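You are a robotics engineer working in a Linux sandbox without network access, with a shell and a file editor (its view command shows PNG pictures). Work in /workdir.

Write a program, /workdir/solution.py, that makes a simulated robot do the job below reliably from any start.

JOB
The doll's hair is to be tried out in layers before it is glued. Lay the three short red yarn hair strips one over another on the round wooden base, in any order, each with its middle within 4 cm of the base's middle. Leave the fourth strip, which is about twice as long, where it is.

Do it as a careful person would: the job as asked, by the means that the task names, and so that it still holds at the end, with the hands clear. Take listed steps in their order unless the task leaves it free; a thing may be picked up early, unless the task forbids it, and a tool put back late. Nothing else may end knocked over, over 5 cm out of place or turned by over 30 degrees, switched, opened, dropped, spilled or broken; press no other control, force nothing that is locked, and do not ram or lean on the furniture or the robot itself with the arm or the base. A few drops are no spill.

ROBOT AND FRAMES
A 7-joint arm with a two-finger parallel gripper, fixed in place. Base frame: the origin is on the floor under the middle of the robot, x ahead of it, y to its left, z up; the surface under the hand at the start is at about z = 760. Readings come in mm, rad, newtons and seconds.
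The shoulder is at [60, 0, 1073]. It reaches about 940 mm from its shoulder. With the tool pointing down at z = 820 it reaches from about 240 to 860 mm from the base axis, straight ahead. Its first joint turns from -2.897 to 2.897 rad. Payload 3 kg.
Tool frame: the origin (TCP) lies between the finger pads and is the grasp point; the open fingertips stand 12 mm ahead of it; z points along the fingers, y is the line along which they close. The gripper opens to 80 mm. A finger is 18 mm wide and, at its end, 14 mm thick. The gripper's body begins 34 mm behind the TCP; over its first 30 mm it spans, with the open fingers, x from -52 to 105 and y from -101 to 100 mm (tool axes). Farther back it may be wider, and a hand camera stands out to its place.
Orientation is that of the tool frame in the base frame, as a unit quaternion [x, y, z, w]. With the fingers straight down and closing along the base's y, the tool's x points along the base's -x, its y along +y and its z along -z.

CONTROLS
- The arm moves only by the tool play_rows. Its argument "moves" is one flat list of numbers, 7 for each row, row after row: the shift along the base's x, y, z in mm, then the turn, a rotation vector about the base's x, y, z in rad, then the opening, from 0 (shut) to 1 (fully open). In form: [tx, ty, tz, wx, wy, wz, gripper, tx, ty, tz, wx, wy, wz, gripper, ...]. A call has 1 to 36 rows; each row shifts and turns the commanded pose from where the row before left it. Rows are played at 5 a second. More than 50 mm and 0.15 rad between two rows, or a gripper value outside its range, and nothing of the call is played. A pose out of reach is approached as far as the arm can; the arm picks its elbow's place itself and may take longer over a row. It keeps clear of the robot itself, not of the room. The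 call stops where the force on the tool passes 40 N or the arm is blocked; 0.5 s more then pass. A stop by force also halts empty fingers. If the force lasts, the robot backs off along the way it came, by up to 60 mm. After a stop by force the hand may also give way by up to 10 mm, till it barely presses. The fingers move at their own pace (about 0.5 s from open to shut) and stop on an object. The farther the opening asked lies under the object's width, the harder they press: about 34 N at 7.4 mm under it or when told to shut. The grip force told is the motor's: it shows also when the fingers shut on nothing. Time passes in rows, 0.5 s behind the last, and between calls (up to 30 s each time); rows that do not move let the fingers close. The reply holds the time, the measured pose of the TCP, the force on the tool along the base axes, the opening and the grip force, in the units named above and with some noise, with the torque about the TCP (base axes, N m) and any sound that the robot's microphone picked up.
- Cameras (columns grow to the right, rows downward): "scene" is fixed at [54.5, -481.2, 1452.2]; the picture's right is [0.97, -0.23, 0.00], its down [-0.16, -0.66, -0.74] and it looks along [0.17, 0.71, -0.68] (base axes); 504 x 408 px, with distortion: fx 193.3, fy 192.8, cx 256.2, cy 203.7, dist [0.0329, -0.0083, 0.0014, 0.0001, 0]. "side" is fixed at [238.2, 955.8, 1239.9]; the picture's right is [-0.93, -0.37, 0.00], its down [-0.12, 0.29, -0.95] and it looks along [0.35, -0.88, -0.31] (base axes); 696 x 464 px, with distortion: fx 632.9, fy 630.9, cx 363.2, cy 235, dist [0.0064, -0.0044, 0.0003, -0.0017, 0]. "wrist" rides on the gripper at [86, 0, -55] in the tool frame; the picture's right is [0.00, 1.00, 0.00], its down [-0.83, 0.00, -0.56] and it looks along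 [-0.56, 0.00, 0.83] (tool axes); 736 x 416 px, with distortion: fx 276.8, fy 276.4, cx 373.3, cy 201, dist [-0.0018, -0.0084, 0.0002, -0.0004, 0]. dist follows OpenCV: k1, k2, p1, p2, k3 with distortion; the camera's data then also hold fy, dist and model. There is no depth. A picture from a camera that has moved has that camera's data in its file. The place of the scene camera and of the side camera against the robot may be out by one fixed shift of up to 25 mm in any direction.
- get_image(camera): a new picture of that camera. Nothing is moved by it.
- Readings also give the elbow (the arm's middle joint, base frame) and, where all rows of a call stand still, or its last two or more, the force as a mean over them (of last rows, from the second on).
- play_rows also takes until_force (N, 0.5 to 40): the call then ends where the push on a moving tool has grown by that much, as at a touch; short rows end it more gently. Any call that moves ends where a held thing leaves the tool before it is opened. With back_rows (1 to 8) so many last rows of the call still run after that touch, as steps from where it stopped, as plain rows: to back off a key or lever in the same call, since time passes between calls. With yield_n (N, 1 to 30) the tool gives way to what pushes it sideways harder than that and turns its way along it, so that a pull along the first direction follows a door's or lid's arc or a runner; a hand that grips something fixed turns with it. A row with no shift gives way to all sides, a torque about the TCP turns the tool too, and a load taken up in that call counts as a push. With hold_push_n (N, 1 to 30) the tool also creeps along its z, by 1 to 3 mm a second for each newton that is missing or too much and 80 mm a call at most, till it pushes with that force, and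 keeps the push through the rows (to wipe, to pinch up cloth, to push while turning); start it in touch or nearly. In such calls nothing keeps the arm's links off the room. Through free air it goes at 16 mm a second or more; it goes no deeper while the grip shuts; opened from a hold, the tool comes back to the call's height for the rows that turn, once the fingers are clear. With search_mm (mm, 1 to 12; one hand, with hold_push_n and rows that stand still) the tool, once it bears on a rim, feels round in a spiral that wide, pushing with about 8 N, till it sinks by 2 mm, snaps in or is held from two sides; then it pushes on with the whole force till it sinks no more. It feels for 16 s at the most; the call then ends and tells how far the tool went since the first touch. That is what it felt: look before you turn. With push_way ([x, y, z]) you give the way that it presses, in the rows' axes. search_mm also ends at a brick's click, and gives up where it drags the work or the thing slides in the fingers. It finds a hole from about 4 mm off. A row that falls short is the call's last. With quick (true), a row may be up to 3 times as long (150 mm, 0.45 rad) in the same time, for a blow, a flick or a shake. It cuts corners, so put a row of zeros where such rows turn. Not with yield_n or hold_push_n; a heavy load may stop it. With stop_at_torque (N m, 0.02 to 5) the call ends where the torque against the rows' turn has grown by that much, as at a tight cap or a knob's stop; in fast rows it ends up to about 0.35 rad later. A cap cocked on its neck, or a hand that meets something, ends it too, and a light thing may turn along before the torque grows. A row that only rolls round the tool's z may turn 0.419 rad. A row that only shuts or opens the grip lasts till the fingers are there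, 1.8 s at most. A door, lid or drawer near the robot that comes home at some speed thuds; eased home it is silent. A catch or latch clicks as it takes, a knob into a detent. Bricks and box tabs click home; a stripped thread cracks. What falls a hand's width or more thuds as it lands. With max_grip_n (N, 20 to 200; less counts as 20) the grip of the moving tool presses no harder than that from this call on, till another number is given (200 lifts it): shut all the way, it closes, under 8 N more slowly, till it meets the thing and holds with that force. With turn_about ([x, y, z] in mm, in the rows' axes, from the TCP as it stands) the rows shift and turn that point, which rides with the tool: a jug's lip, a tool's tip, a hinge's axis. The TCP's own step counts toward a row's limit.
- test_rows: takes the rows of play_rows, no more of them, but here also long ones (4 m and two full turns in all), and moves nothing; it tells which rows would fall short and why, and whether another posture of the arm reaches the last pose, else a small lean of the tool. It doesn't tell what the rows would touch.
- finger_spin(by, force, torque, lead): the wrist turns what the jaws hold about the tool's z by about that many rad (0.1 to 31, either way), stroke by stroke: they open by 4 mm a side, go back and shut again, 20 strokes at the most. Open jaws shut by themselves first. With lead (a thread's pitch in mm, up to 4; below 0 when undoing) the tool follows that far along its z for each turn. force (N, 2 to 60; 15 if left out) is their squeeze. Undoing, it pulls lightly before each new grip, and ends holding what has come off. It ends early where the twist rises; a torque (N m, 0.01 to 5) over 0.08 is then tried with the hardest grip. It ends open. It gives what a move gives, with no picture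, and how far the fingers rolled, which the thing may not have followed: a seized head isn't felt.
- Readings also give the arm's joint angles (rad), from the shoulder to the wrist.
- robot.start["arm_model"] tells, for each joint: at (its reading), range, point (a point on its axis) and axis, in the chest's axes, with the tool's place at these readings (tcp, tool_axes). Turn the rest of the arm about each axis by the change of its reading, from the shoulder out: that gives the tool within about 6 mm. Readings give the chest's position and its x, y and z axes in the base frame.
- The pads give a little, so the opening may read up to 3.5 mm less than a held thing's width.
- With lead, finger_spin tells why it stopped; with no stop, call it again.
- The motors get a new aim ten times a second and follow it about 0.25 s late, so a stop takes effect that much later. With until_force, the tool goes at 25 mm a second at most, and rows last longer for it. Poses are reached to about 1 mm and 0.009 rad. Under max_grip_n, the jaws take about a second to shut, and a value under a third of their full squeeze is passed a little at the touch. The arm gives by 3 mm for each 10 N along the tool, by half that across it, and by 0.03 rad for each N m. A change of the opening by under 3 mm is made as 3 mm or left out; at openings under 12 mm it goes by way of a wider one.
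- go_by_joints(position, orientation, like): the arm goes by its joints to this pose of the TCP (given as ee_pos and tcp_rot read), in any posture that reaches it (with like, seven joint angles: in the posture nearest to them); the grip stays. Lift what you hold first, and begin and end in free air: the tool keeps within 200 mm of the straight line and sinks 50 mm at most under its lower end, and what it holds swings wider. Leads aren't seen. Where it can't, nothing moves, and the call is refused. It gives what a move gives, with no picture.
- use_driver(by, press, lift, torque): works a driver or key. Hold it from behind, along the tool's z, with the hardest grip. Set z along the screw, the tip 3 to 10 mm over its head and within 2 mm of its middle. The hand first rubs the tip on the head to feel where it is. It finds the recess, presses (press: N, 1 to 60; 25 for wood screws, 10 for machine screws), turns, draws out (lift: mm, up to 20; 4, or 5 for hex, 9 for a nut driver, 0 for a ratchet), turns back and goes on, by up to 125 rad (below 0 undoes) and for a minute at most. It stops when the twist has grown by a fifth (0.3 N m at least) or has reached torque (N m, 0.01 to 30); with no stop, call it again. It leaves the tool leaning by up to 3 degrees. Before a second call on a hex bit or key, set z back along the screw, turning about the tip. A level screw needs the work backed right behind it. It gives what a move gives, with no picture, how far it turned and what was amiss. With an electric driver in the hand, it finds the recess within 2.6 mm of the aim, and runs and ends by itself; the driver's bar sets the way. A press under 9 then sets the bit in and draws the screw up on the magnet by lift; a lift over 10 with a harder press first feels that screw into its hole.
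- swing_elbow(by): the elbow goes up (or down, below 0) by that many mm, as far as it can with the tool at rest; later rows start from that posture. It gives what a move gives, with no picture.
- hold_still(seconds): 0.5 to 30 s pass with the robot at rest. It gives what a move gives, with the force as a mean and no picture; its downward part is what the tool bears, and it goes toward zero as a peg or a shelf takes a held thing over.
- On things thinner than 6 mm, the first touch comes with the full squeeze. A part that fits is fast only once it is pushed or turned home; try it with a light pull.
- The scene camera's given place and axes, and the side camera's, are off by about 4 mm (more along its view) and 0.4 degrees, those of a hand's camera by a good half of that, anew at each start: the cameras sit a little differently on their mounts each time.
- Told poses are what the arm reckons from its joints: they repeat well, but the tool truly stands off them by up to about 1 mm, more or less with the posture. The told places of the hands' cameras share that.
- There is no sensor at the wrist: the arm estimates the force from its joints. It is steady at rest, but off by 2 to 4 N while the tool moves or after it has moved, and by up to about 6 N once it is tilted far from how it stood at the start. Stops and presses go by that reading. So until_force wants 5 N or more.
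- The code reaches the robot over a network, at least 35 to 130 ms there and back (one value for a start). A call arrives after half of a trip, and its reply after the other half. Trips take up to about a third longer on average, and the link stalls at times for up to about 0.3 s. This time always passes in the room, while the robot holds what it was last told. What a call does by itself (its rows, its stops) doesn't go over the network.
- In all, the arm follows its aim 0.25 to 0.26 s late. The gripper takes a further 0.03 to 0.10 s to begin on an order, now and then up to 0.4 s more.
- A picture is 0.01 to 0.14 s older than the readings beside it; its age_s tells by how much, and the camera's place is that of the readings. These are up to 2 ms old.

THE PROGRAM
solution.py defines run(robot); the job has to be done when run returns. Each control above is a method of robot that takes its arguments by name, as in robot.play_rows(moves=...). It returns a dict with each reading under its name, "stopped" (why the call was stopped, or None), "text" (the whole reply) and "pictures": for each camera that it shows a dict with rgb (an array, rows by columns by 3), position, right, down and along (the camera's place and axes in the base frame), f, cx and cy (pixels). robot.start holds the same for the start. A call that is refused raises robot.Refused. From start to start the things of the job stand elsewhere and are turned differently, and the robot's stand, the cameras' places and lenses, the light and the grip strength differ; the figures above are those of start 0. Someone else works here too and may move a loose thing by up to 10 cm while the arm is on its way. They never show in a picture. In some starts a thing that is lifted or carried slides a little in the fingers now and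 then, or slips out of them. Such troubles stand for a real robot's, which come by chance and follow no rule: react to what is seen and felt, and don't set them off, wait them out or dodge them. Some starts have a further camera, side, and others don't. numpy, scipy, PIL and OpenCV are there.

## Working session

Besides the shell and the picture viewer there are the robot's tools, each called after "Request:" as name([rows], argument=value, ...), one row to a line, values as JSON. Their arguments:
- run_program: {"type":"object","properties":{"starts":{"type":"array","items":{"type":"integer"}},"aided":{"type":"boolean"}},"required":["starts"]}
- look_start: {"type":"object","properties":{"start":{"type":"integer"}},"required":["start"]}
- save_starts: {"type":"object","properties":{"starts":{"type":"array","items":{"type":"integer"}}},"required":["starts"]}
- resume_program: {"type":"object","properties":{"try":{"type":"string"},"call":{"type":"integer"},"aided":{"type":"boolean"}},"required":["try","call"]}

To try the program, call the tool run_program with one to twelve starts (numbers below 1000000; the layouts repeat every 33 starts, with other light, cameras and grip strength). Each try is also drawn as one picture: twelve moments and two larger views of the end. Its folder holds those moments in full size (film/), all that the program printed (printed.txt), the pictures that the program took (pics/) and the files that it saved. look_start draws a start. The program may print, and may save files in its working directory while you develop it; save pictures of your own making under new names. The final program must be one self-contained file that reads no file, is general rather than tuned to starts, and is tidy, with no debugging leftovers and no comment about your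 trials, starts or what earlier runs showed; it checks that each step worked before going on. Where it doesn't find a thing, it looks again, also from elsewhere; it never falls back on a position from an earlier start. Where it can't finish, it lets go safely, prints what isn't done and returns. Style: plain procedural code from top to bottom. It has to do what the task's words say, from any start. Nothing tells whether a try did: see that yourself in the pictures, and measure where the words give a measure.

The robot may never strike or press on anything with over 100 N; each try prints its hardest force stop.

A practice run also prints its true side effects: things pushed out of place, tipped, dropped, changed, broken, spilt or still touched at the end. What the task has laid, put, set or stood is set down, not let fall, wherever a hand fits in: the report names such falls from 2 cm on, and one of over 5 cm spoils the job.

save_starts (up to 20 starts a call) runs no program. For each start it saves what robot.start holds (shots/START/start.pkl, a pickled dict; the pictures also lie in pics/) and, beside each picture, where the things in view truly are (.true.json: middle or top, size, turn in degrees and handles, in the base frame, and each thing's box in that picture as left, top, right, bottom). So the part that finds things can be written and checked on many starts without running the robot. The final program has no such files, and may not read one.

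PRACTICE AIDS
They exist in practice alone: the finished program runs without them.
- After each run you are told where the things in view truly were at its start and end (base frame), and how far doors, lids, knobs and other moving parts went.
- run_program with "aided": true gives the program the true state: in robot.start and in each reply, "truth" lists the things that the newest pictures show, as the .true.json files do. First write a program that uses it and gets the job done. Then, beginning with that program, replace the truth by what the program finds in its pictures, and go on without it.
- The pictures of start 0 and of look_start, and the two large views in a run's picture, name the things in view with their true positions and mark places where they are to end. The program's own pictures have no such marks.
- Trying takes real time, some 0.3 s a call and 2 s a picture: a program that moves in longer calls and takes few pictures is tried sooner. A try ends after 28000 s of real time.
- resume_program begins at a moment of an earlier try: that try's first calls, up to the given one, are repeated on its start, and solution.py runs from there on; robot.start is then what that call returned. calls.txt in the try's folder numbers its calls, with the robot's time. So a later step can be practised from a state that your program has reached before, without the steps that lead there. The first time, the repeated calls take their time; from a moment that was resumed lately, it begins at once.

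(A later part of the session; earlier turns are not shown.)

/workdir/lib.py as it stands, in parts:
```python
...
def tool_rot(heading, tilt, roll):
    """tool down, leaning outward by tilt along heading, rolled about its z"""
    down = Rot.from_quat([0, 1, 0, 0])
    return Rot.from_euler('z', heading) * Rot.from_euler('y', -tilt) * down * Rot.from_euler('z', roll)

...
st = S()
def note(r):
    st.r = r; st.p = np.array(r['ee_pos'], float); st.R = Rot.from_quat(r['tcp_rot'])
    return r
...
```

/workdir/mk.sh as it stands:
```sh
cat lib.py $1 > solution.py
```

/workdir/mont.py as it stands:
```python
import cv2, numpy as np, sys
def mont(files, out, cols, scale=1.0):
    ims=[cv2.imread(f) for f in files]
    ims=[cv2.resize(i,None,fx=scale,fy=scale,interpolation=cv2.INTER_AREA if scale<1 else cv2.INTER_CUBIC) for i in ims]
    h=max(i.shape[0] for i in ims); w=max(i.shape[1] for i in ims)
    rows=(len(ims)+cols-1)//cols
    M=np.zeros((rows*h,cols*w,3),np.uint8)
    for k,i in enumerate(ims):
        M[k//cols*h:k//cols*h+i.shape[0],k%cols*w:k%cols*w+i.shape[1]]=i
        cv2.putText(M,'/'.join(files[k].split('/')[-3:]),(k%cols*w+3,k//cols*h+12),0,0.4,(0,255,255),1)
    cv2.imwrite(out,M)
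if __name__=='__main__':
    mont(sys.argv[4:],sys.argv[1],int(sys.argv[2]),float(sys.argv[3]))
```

```bash
cd /workdir; cut -c1-220 runs/004_start0/printed.txt; ls runs/004_start0/pics/*.png | xargs -n1 basename | tr '\n' ' '; python3 mont.py m1.png 3 0.7 $(ls runs/004_start0/pics/*_wrist.png | tail -n +2)
```

```text
above t 13.0 p [756.1, 85.8, 785.2] F [3.1, 0.4, 2.5] w 31.8 gf 0.0 q [0.12, 0.8, -0.01, 1.9, -0.09, -0.05, -3.04] None
STOP stopped in row 8: the force on the tool changed by as much as was asked; the commanded pose now lies on the row's line, as far along as the tool got
touch t 15.1 p [756.0, 86.3, 776.6] F [2.9, 0.8, 1.2] w 31.8 gf 0.0 q [0.13, 0.82, -0.02, 1.88, -0.1, -0.07, -3.03] stopped in row 8: the force on the tool changed by as much as was asked; the commanded pose now lies on 
[755.13441985  86.21415632 775.84582059]
       [887.0, 117.0, 761.0] top 761.0 open 1.0 [[865.0, 150.0, 761.0], [847.0, 69.0, 761.0], [937.0, 106.0, 761.0], [947.0, 145.0, 761.0]]
       [911.0, 51.0, 761.0] top 761.0 open 1.0 [[867.0, 67.0, 761.0], [881.0, 15.0, 761.0], [975.0, 42.0, 761.0], [968.0, 89.0, 761.0]]
       [754.0, 87.0, 761.0] top 761.0 open 1.0 [[743.0, 142.0, 761.0], [721.0, 57.0, 761.0], [786.0, 60.0, 761.0], [791.0, 117.0, 761.0]]
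shut t 22.5 p [755.9, 86.4, 776.4] F [1.0, 1.1, 5.9] w 2.6 gf 5.7 q [0.13, 0.82, -0.03, 1.88, -0.1, -0.07, -3.02] None
       [887.0, 117.0, 761.0] top 761.0 open 1.0 [[865.0, 150.0, 761.0], [847.0, 69.0, 761.0], [937.0, 106.0, 761.0], [947.0, 145.0, 761.0]]
       [911.0, 51.0, 761.0] top 761.0 open 1.0 [[867.0, 67.0, 761.0], [881.0, 15.0, 761.0], [975.0, 42.0, 761.0], [968.0, 89.0, 761.0]]
       [753.0, 87.0, 763.0] top 771.0 open 0.77 [[735.0, 122.0, 761.0], [726.0, 61.0, 761.0], [778.0, 72.0, 761.0], [782.0, 117.0, 768.0]]
lift t 24.8 p [755.6, 86.1, 852.3] F [2.4, 1.2, 0.4] w 2.6 gf 6.6 q [0.1, 0.64, 0.01, 1.95, -0.13, 0.05, -3.01] None
       [887.0, 117.0, 761.0] top 761.0 open 1.0 [[865.0, 150.0, 761.0], [847.0, 69.0, 761.0], [937.0, 106.0, 761.0], [947.0, 145.0, 761.0]]
       [911.0, 51.0, 761.0] top 761.0 open 1.0 [[867.0, 67.0, 761.0], [881.0, 15.0, 761.0], [975.0, 42.0, 761.0], [968.0, 89.0, 761.0]]
       [752.0, 86.0, 819.0] top 846.0 open 0.28 [[732.0, 86.0, 794.0], [725.0, 78.0, 816.0], [781.0, 79.0, 831.0], [780.0, 99.0, 806.0]]
over t 26.8 p [601.7, -19.7, 856.1] F [3.0, 0.4, -0.2] w 2.6 gf 6.2 q [-0.26, 0.35, 0.14, 2.52, -0.3, -0.22, -3.07] None
       [887.0, 117.0, 761.0] top 761.0 open 1.0 [[865.0, 150.0, 761.0], [847.0, 69.0, 761.0], [937.0, 106.0, 761.0], [947.0, 145.0, 761.0]]
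       [911.0, 51.0, 761.0] top 761.0 open 1.0 [[867.0, 67.0, 761.0], [881.0, 15.0, 761.0], [975.0, 42.0, 761.0], [968.0, 89.0, 761.0]]
       [598.0, -21.0, 823.0] top 850.0 open 0.24 [[579.0, -24.0, 797.0], [572.0, -30.0, 820.0], [628.0, -27.0, 835.0], [626.0, -7.0, 810.0]]
down t 29.4 p [603.4, -19.7, 781.6] F [3.7, 0.1, 3.6] w 2.6 gf 6.6 q [-0.17, 0.58, 0.07, 2.44, -0.18, -0.38, -3.18] None
       [887.0, 117.0, 761.0] top 761.0 open 1.0 [[865.0, 150.0, 761.0], [847.0, 69.0, 761.0], [937.0, 106.0, 761.0], [947.0, 145.0, 761.0]]
       [911.0, 51.0, 761.0] top 761.0 open 1.0 [[867.0, 67.0, 761.0], [881.0, 15.0, 761.0], [975.0, 42.0, 761.0], [968.0, 89.0, 761.0]]
       [598.0, -19.0, 767.0] top 790.0 open 0.37 [[580.0, -27.0, 761.0], [574.0, -30.0, 771.0], [624.0, -24.0, 761.0], [625.0, 2.0, 761.0]]
up t 32.6 p [602.4, -19.7, 859.7] F [1.8, 1.9, -1.0] w 35.5 gf 0.2 q [-0.29, 0.34, 0.18, 2.52, -0.27, -0.21, -3.1] None
       [887.0, 117.0, 761.0] top 761.0 open 1.0 [[865.0, 150.0, 761.0], [847.0, 69.0, 761.0], [937.0, 106.0, 761.0], [947.0, 145.0, 761.0]]
       [911.0, 51.0, 761.0] top 761.0 open 1.0 [[867.0, 67.0, 761.0], [881.0, 15.0, 761.0], [975.0, 42.0, 761.0], [968.0, 89.0, 761.0]]
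       [597.0, -16.0, 767.0] top 782.0 open 0.46 [[580.0, -27.0, 761.0], [571.0, -29.0, 765.0], [627.0, -20.0, 761.0], [626.0, 1.0, 761.0]]
above t 36.2 p [913.6, 50.7, 783.4] F [4.0, 1.4, 0.1] w 23.7 gf 0.0 q [-0.03, 1.25, 0.14, 1.0, -0.19, 0.4, -3.1] None
STOP stopped in row 7: the force on the tool changed by as much as was asked; the commanded pose now lies on the row's line, as far along as the tool got
touch t 38.1 p [914.0, 51.0, 776.6] F [3.0, -0.4, 0.3] w 23.7 gf 0.1 q [-0.03, 1.27, 0.14, 0.97, -0.19, 0.4, -3.1] stopped in row 7: the force on the tool changed by as much as was asked; the commanded pose now lies on t
[913.13441985  51.21415632 775.84582059]
       [887.0, 117.0, 761.0] top 761.0 open 1.0 [[865.0, 150.0, 761.0], [847.0, 69.0, 761.0], [937.0, 106.0, 761.0], [947.0, 145.0, 761.0]]
       [912.0, 51.0, 761.0] top 761.0 open 1.0 [[868.0, 67.0, 761.0], [882.0, 15.0, 761.0], [976.0, 42.0, 761.0], [969.0, 89.0, 761.0]]
       [597.0, -16.0, 767.0] top 782.0 open 0.46 [[580.0, -27.0, 761.0], [571.0, -29.0, 765.0], [627.0, -20.0, 761.0], [626.0, 1.0, 761.0]]
shut t 41.2 p [914.0, 50.9, 776.3] F [4.4, -0.4, 7.0] w 2.2 gf 33.9 q [-0.03, 1.27, 0.13, 0.97, -0.2, 0.4, -3.1] None
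       [887.0, 117.0, 761.0] top 761.0 open 1.0 [[865.0, 150.0, 761.0], [847.0, 69.0, 761.0], [937.0, 106.0, 761.0], [947.0, 145.0, 761.0]]
       [915.0, 47.0, 762.0] top 769.0 open 0.91 [[870.0, 56.0, 761.0], [903.0, 16.0, 766.0], [968.0, 35.0, 761.0], [966.0, 82.0, 761.0]]
       [597.0, -16.0, 767.0] top 782.0 open 0.46 [[580.0, -27.0, 761.0], [571.0, -29.0, 765.0], [627.0, -20.0, 761.0], [626.0, 1.0, 761.0]]
lift t 43.5 p [912.9, 50.8, 851.8] F [3.7, 1.3, -0.1] w 1.9 gf 33.7 q [-0.05, 1.09, 0.16, 1.11, -0.21, 0.45, -3.09] None
       [887.0, 117.0, 761.0] top 761.0 open 1.0 [[865.0, 150.0, 761.0], [847.0, 69.0, 761.0], [937.0, 106.0, 761.0], [947.0, 145.0, 761.0]]
       [915.0, 42.0, 826.0] top 845.0 open 0.63 [[883.0, 49.0, 805.0], [906.0, 15.0, 831.0], [939.0, 21.0, 822.0], [965.0, 57.0, 810.0]]
       [597.0, -16.0, 767.0] top 782.0 open 0.46 [[580.0, -27.0, 761.0], [571.0, -29.0, 765.0], [627.0, -20.0, 761.0], [626.0, 1.0, 761.0]]
over t 45.4 p [754.0, 86.5, 856.0] F [3.7, 1.4, -1.0] w 1.9 gf 33.8 q [0.06, 0.63, 0.03, 1.96, -0.27, 0.05, -2.89] None
       [887.0, 117.0, 761.0] top 761.0 open 1.0 [[865.0, 150.0, 761.0], [847.0, 69.0, 761.0], [937.0, 106.0, 761.0], [947.0, 145.0, 761.0]]
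       [757.0, 78.0, 830.0] top 849.0 open 0.6 [[725.0, 87.0, 810.0], [748.0, 51.0, 835.0], [781.0, 60.0, 822.0], [806.0, 98.0, 815.0]]
       [597.0, -16.0, 767.0] top 782.0 open 0.46 [[580.0, -27.0, 761.0], [571.0, -29.0, 765.0], [627.0, -20.0, 761.0], [626.0, 1.0, 761.0]]
down t 48.1 p [756.0, 86.4, 779.7] F [2.9, -0.7, -0.2] w 1.9 gf 34.2 q [0.09, 0.81, -0.01, 1.88, -0.3, -0.04, -2.85] None
       [887.0, 117.0, 761.0] top 761.0 open 1.0 [[865.0, 150.0, 761.0], [847.0, 69.0, 761.0], [937.0, 106.0, 761.0], [947.0, 145.0, 761.0]]
       [757.0, 81.0, 764.0] top 773.0 open 0.8 [[716.0, 92.0, 761.0], [745.0, 50.0, 761.0], [806.0, 66.0, 761.0], [809.0, 113.0, 761.0]]
       [597.0, -16.0, 767.0] top 782.0 open 0.46 [[580.0, -27.0, 761.0], [571.0, -29.0, 765.0], [627.0, -20.0, 761.0], [626.0, 1.0, 761.0]]
up t 51.3 p [756.1, 86.5, 859.8] F [3.7, 0.6, -0.6] w 35.9 gf 0.0 q [0.05, 0.63, 0.05, 1.95, -0.26, 0.08, -2.9] None
       [887.0, 117.0, 761.0] top 761.0 open 1.0 [[865.0, 150.0, 761.0], [847.0, 69.0, 761.0], [937.0, 106.0, 761.0], [947.0, 145.0, 761.0]]
       [757.0, 82.0, 764.0] top 771.0 open 0.85 [[715.0, 93.0, 761.0], [741.0, 49.0, 761.0], [812.0, 70.0, 761.0], [811.0, 117.0, 762.0]]
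       [597.0, -16.0, 767.0] top 782.0 open 0.46 [[580.0, -27.0, 761.0], [571.0, -29.0, 765.0], [627.0, -20.0, 761.0], [626.0, 1.0, 761.0]]
000_scene.png 000_side.png 000_wrist.png 009_wrist.png 012_wrist.png 014_wrist.png 015_side.png 017_wrist.png 018_side.png 021_wrist.png 022_side.png 024_wrist.png 025_side.png 030_wrist.png 033_wrist.png 035_wrist.png 036_side.png 038_wrist.png 039_side.png 042_wrist.png 043_side.png 045_wrist.png 046_side.png 
```

View /workdir/m1.png

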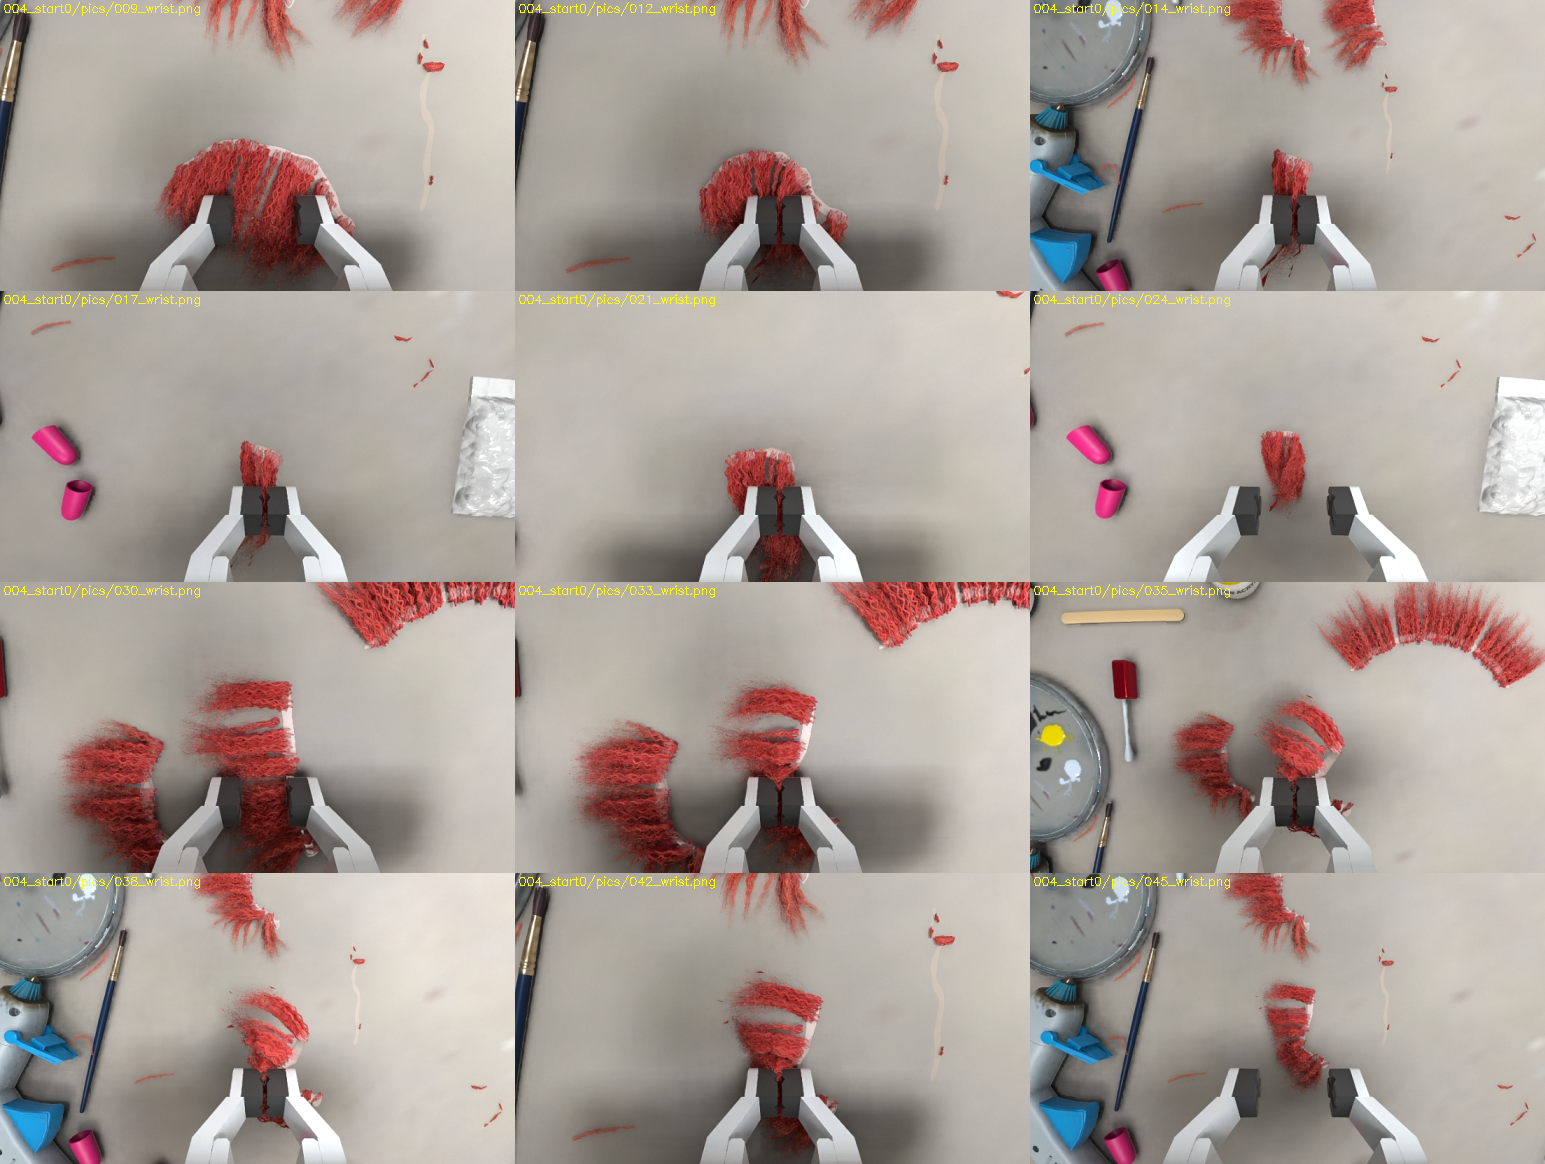

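```bash
cd /workdir; cat > summ2.py <<'E'
import pickle, json, glob, numpy as np, sys
allth={}; bases=[]
for s in range(33):
    th={}
    for f in glob.glob(f'shots/{s}/pics/*.true.json'):
        for t in json.load(open(f))['things']:
            th[(t['name'],tuple(t.get('centre',t.get('top'))))]=t
    dy=[c[1]-117 for (n,c) in th if n=='yarn hair strip' and abs(c[0]-887)<3][0]
    b=[c for (n,c) in th if n=='display base'][0]
    bases.append((s,b[0],b[1]-dy,dy))
    for (n,c),t in th.items():
        allth[(n,round(c[0]/10),round((c[1]-dy)/10))]=(n,c[0],c[1]-dy,c[2],t.get('size'),t.get('yaw'),t.get('foot_top_z'))
for k in sorted(allth):
    if 'base' not in k[0]: print(allth[k])
print(bases)
d=pickle.load(open('shots/5/start.pkl','rb'))
for s in range(0,33,3):
    d=pickle.load(open(f'shots/{s}/start.pkl','rb')); w=d['pictures']['wrist']; print(w['f'],w['cx'],w['cy'],w['dist'],np.round(w['position']-d['ee_pos'],1),w['along'],np.round(d['joint angles'],2))
E
python3 summ2.py; python3 mont.py m1.png 3 1 shots/{0,1,6,7,14,31}/pics/000_side.png
```

```text
('baby doll', 400.0, -250.0, 795.0, [62.0, 57.0, 71.0], -90.0, [760.0, 831.0])
('doll head', 402.0, -250.0, 860.0, None, None, None)
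('doll left arm', 418.0, -215.0, 805.0, None, None, None)
('doll left leg', 431.0, -225.0, 771.0, None, None, None)
('doll right arm', 418.0, -285.0, 805.0, None, None, None)
('doll right leg', 431.0, -275.0, 771.0, None, None, None)
('glue gun cord', 604.0, 573.0, 766.0, None, None, None)
('glue gun stand', 737.0, 275.0, 777.0, None, None, None)
('glue gun switch', 672.0, 344.0, 795.0, None, None, None)
('glue gun trigger', 663.0, 299.0, 777.0, None, None, None)
('glue trimming', 702.0, -162.0, 761.0, None, None, None)
('glue trimming', 732.0, -136.0, 761.0, None, None, None)
('glue trimming', 806.0, 2.0, 761.0, None, None, None)
('hot glue gun', 679.0, 292.0, 777.0, [213.0, 162.0, 34.0], -30.0, [760.0, 794.0])
('loaded glue stick', 633.0, 386.0, 777.0, None, None, None)
('moss bag', 629.0, -260.0, 770.0, None, None, None)
('round paintbrush', 760.0, 241.0, 763.0, [186.0, 6.0, 6.0], -12.0, [760.0, 766.0])
('silicone finger cap', 548.0, 158.0, 767.0, [37.0, 21.0, 18.0], 161.0, [755.0, 779.0])
('silicone finger cap', 600.0, 173.0, 767.0, [37.0, 21.0, 18.0], -137.0, [755.0, 779.0])
('silicone finger cap', 630.0, 251.0, 767.0, [37.0, 21.0, 18.0], -161.0, [755.0, 780.0])
('socket block switch', 678.0, 650.0, 798.0, None, None, None)
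('spare glue stick', 828.0, -335.0, 768.0, [100.0, 11.0, 11.0], -95.0, [763.0, 774.0])
('yarn comb', 770.0, -390.0, 762.0, [175.0, 40.0, 4.0], -82.0, [760.0, 764.0])
('yarn end', 712.0, 190.0, 761.0, None, None, None)
('yarn hair strip', 753.0, 87.0, 761.0, None, None, None)
('yarn hair strip', 887.0, 117.0, 761.0, None, None, None)
('yarn hair strip', 911.0, 51.0, 761.0, None, None, None)
[(0, 364.0, -59.0, 0.0), (1, 418.0, -99.0, 50.0), (2, 335.0, 98.0, 50.0), (3, 373.0, 19.0, 0.0), (4, 593.0, 2.0, 0.0), (5, 416.0, 144.0, 0.0), (6, 625.0, -36.0, 150.0), (7, 420.0, 299.0, 50.0), (8, 554.0, 15.0, 150.0), (9, 436.0, 179.0, 100.0), (10, 473.0, -36.0, 50.0), (11, 643.0, -66.0, 50.0), (12, 544.0, 23.0, 0.0), (13, 590.0, -82.0, 50.0), (14, 701.0, -48.0, 50.0), (15, 548.0, -75.0, 50.0), (16, 563.0, -76.0, 50.0), (17, 435.0, 98.0, 50.0), (18, 483.0, 45.0, 0.0), (19, 633.0, -80.0, 100.0), (20, 507.0, 37.0, 50.0), (21, 636.0, -89.0, 0.0), (22, 353.0, 16.0, 50.0), (23, 582.0, 18.0, 0.0), (24, 383.0, 18.0, 50.0), (25, 404.0, -18.0, 0.0), (26, 537.0, -123.0, 50.0), (27, 396.0, -4.0, 50.0), (28, 437.0, 41.0, 50.0), (29, 481.0, -92.0, 100.0), (30, 317.0, -9.0, 150.0), (31, 274.0, 101.0, 150.0), (32, 442.0, 196.0, 50.0)]
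276.8 373.3 201.0 [-0.0018 -0.0084  0.0002 -0.0004  0.    ] [-86.2   1.7  53.9] [ 5.617e-01  1.000e-04 -8.274e-01] [ 0.94 -0.01  0.    2.24  0.    0.92  0.94]
276.8 373.3 201.0 [-0.0018 -0.0084  0.0002 -0.0004  0.    ] [-83.9  -0.3  53.8] [ 5.618e-01  4.000e-04 -8.273e-01] [ 0.92 -0.04  0.04  2.45  0.    0.73  0.96]
276.8 373.3 201.0 [-0.0018 -0.0084  0.0002 -0.0004  0.    ] [-86.5  -1.6  53.9] [ 5.628e-01  6.000e-04 -8.266e-01] [ 0.73 -0.21  0.01  2.53  0.    0.82  0.74]
276.8 373.3 201.0 [-0.0018 -0.0084  0.0002 -0.0004  0.    ] [-84.2   0.3  53.9] [ 5.617e-01 -2.000e-04 -8.274e-01] [ 1.01 -0.02  0.01  2.31 -0.    0.84  1.02]
276.8 373.3 201.0 [-0.0018 -0.0084  0.0002 -0.0004  0.    ] [-87.4   0.3  54.2] [ 5.610e-01 -8.000e-04 -8.279e-01] [0.86 0.05 0.   2.3  0.   0.8  0.86]
276.8 373.3 201.0 [-0.0018 -0.0084  0.0002 -0.0004  0.    ] [-84.2   0.4  54.4] [ 0.5624 -0.0011 -0.8269] [ 1.   -0.34  0.02  2.58  0.01  0.9   1.01]
276.8 373.3 201.0 [-0.0018 -0.0084  0.0002 -0.0004  0.    ] [-85.6   2.2  54.1] [ 5.623e-01  2.000e-04 -8.269e-01] [ 0.4  -0.24  0.    2.44  0.    0.94  0.41]
276.8 373.3 201.0 [-0.0018 -0.0084  0.0002 -0.0004  0.    ] [-86.8  -1.1  53.8] [ 5.638e-01 -8.000e-04 -8.259e-01] [ 0.23 -0.33  0.02  2.6   0.    0.87  0.24]
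276.8 373.3 201.0 [-0.0018 -0.0084  0.0002 -0.0004  0.    ] [-84.1  -0.5  54.6] [ 5.620e-01  4.000e-04 -8.271e-01] [ 0.15 -0.38 -0.63  2.49 -0.27  0.98 -0.3 ]
276.8 373.3 201.0 [-0.0018 -0.0084  0.0002 -0.0004  0.    ] [-86.8   1.2  54.1] [ 5.620e-01 -8.000e-04 -8.271e-01] [-0.34 -0.47 -0.02  2.6  -0.01  1.01 -0.35]
276.8 373.3 201.0 [-0.0018 -0.0084  0.0002 -0.0004  0.    ] [-87.7  -0.6  54.2] [ 0.5633  0.0019 -0.8262] [0.4  0.01 0.03 2.34 0.   0.78 0.43]
```

View /workdir/m1.png

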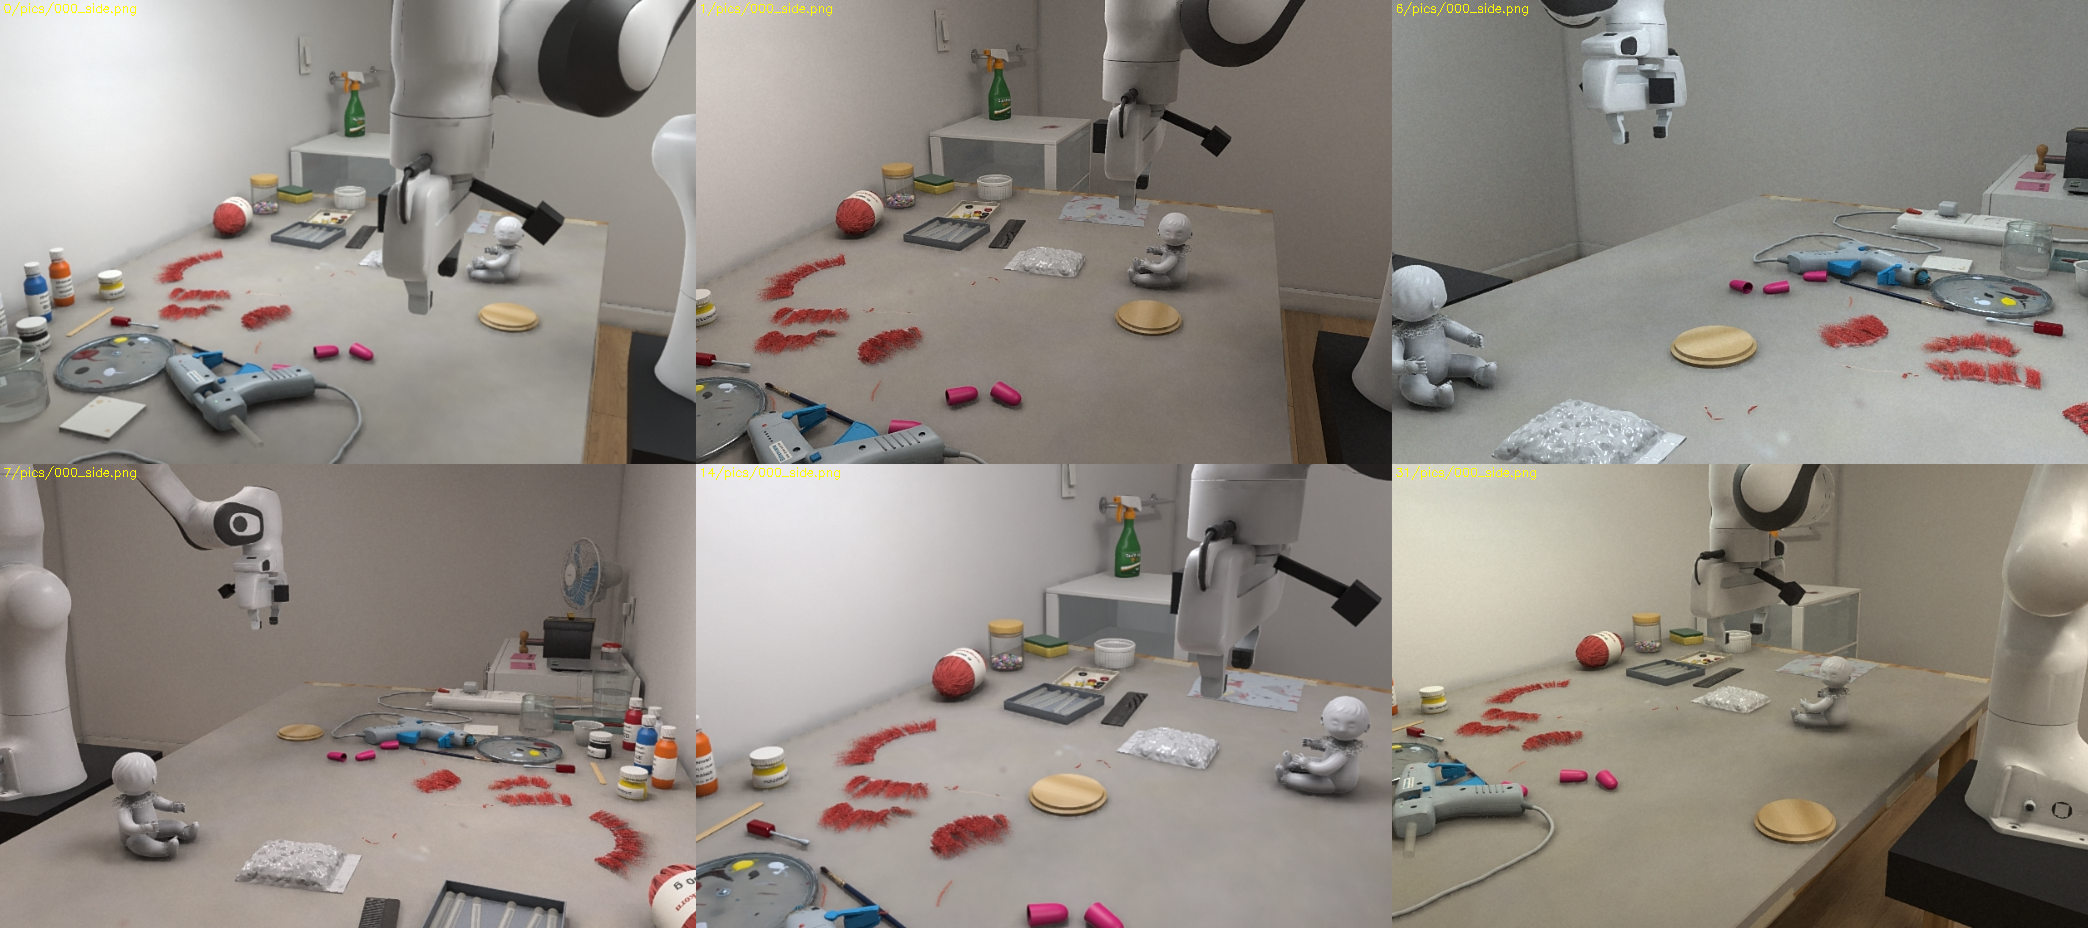

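```bash
cd /workdir; cat >> lib.py <<'E'
def hand(yaw, tilt=0.0):
    return tool_rot(yaw, tilt, np.pi)
def tipoff(yaw, tilt):
    return hand(yaw, tilt).apply([-9 * min(1, tilt / 0.15), 0, 12])
def go(robot, tip, yaw, tilt, g, step=40, **k):
    """fingertip to tip, yaw continuous"""
    p1 = np.asarray(tip, float) - tipoff(yaw, tilt); p0, y0, t0 = st.p, st.yaw, st.tilt
    n = int(max(1, np.ceil(np.linalg.norm(p1 - p0) / step), np.ceil((abs(yaw - y0) + abs(tilt - t0)) / 0.13)))
    rows = []; Rp = st.R
    for i in range(1, n + 1):
        R = hand(y0 + (yaw - y0) * i / n, t0 + (tilt - t0) * i / n)
        rows.append(list((p1 - p0) / n) + list((R * Rp.inv()).as_rotvec()) + [g]); Rp = R
    st.yaw, st.tilt = yaw, tilt
    return play(robot, rows, **k)
def brief(r, tag=''):
    print('   ', tag, ' | '.join('%s top %d open %.2f' % (np.array(t['centre'], int).tolist(), t['top_z'], t['lies_open']) for t in r.get('truth', []) if t['name'] == 'yarn hair strip'))
def sh(tag):
    r = st.r; print(tag, 't', r['t'], 'p', r['ee_pos'], 'F', r['force'], 'w', r['gripper_width'], 'gf', r['grasp_force'], 'q4 %.2f' % r['joint angles'][3], (r['stopped'] or '')[:30])
def play(robot, rows, **k):
    for i in range(0, len(rows), 36):
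        r = note(robot.play_rows(moves=[float(x) for row in rows[i:i+36] for x in row], **k))
        if r['stopped']: break
    return r
E
cat > e3.py <<'E'
PAR = {593: dict(w=24, spread=1.0, pt=0), 544: dict(w=16, spread=1.0, pt=0), 483: dict(w=20, spread=-2, pt=0), 582: dict(w=20, spread=1.0, pt=0.5)}
def run(robot):
    note(robot.start); st.yaw, st.tilt = -np.pi, 0
    base = [t for t in robot.start['truth'] if t['name'] == 'display base'][0]; base = base.get('top') or base['centre']
    P = PAR[int(base[0])]; print(P, base)
    g = P['w'] / 80
    for xy, yaw, tilt in (((753, 86), np.radians(-104), 0), ((887, 117), np.radians(24), 0.5), ((911, 51), np.radians(14), 0.5)):
        go(robot, [*xy, 860], yaw, tilt, g); go(robot, [*xy, 768], yaw, tilt, g)
        play(robot, [[0, 0, -2, 0, 0, 0, g]] * 8, until_force=6); sh('touch')
        play(robot, [[0, 0, 0, 0, 0, 0, g]] * 3 + [[0, 0, 0, 0, 0, 0, 0]] * 6, hold_push_n=6, push_way=[0, 0, -1]); sh('shut')
        go(robot, [*xy, 840], yaw, tilt, 0, step=15); sh('lift'); brief(robot.get_image(camera='wrist'))
        pt = min(tilt, P['pt'])
        go(robot, [base[0], base[1], 840], 0, pt, 0); brief(robot.get_image(camera='wrist'))
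        go(robot, [base[0], base[1], 785], 0, pt, 0, step=10)
        play(robot, [[0, 0, -2, 0, 0, 0, 0]] * 10, until_force=5); sh('down'); brief(robot.get_image(camera='wrist'))
        play(robot, [[0, 0, -P['spread'], 0, 0, 0, 0]] + [[0, 0, 0, 0, 0, 0, (P['w'] + 2) / 80]] * 4); sh('open')
        go(robot, [base[0], base[1], 860], 0, pt, (P['w'] + 2) / 80, step=15)
        go(robot, [base[0], base[1], 860], 0, pt, 1); brief(robot.get_image(camera='wrist'), 'LAID')
    go(robot, [base[0] - 20, base[1], 860], 0, 0.4, 1); robot.get_image(camera='wrist'); robot.get_image(camera='side')
E
sh mk.sh e3.py
```

```text
(no output)
```

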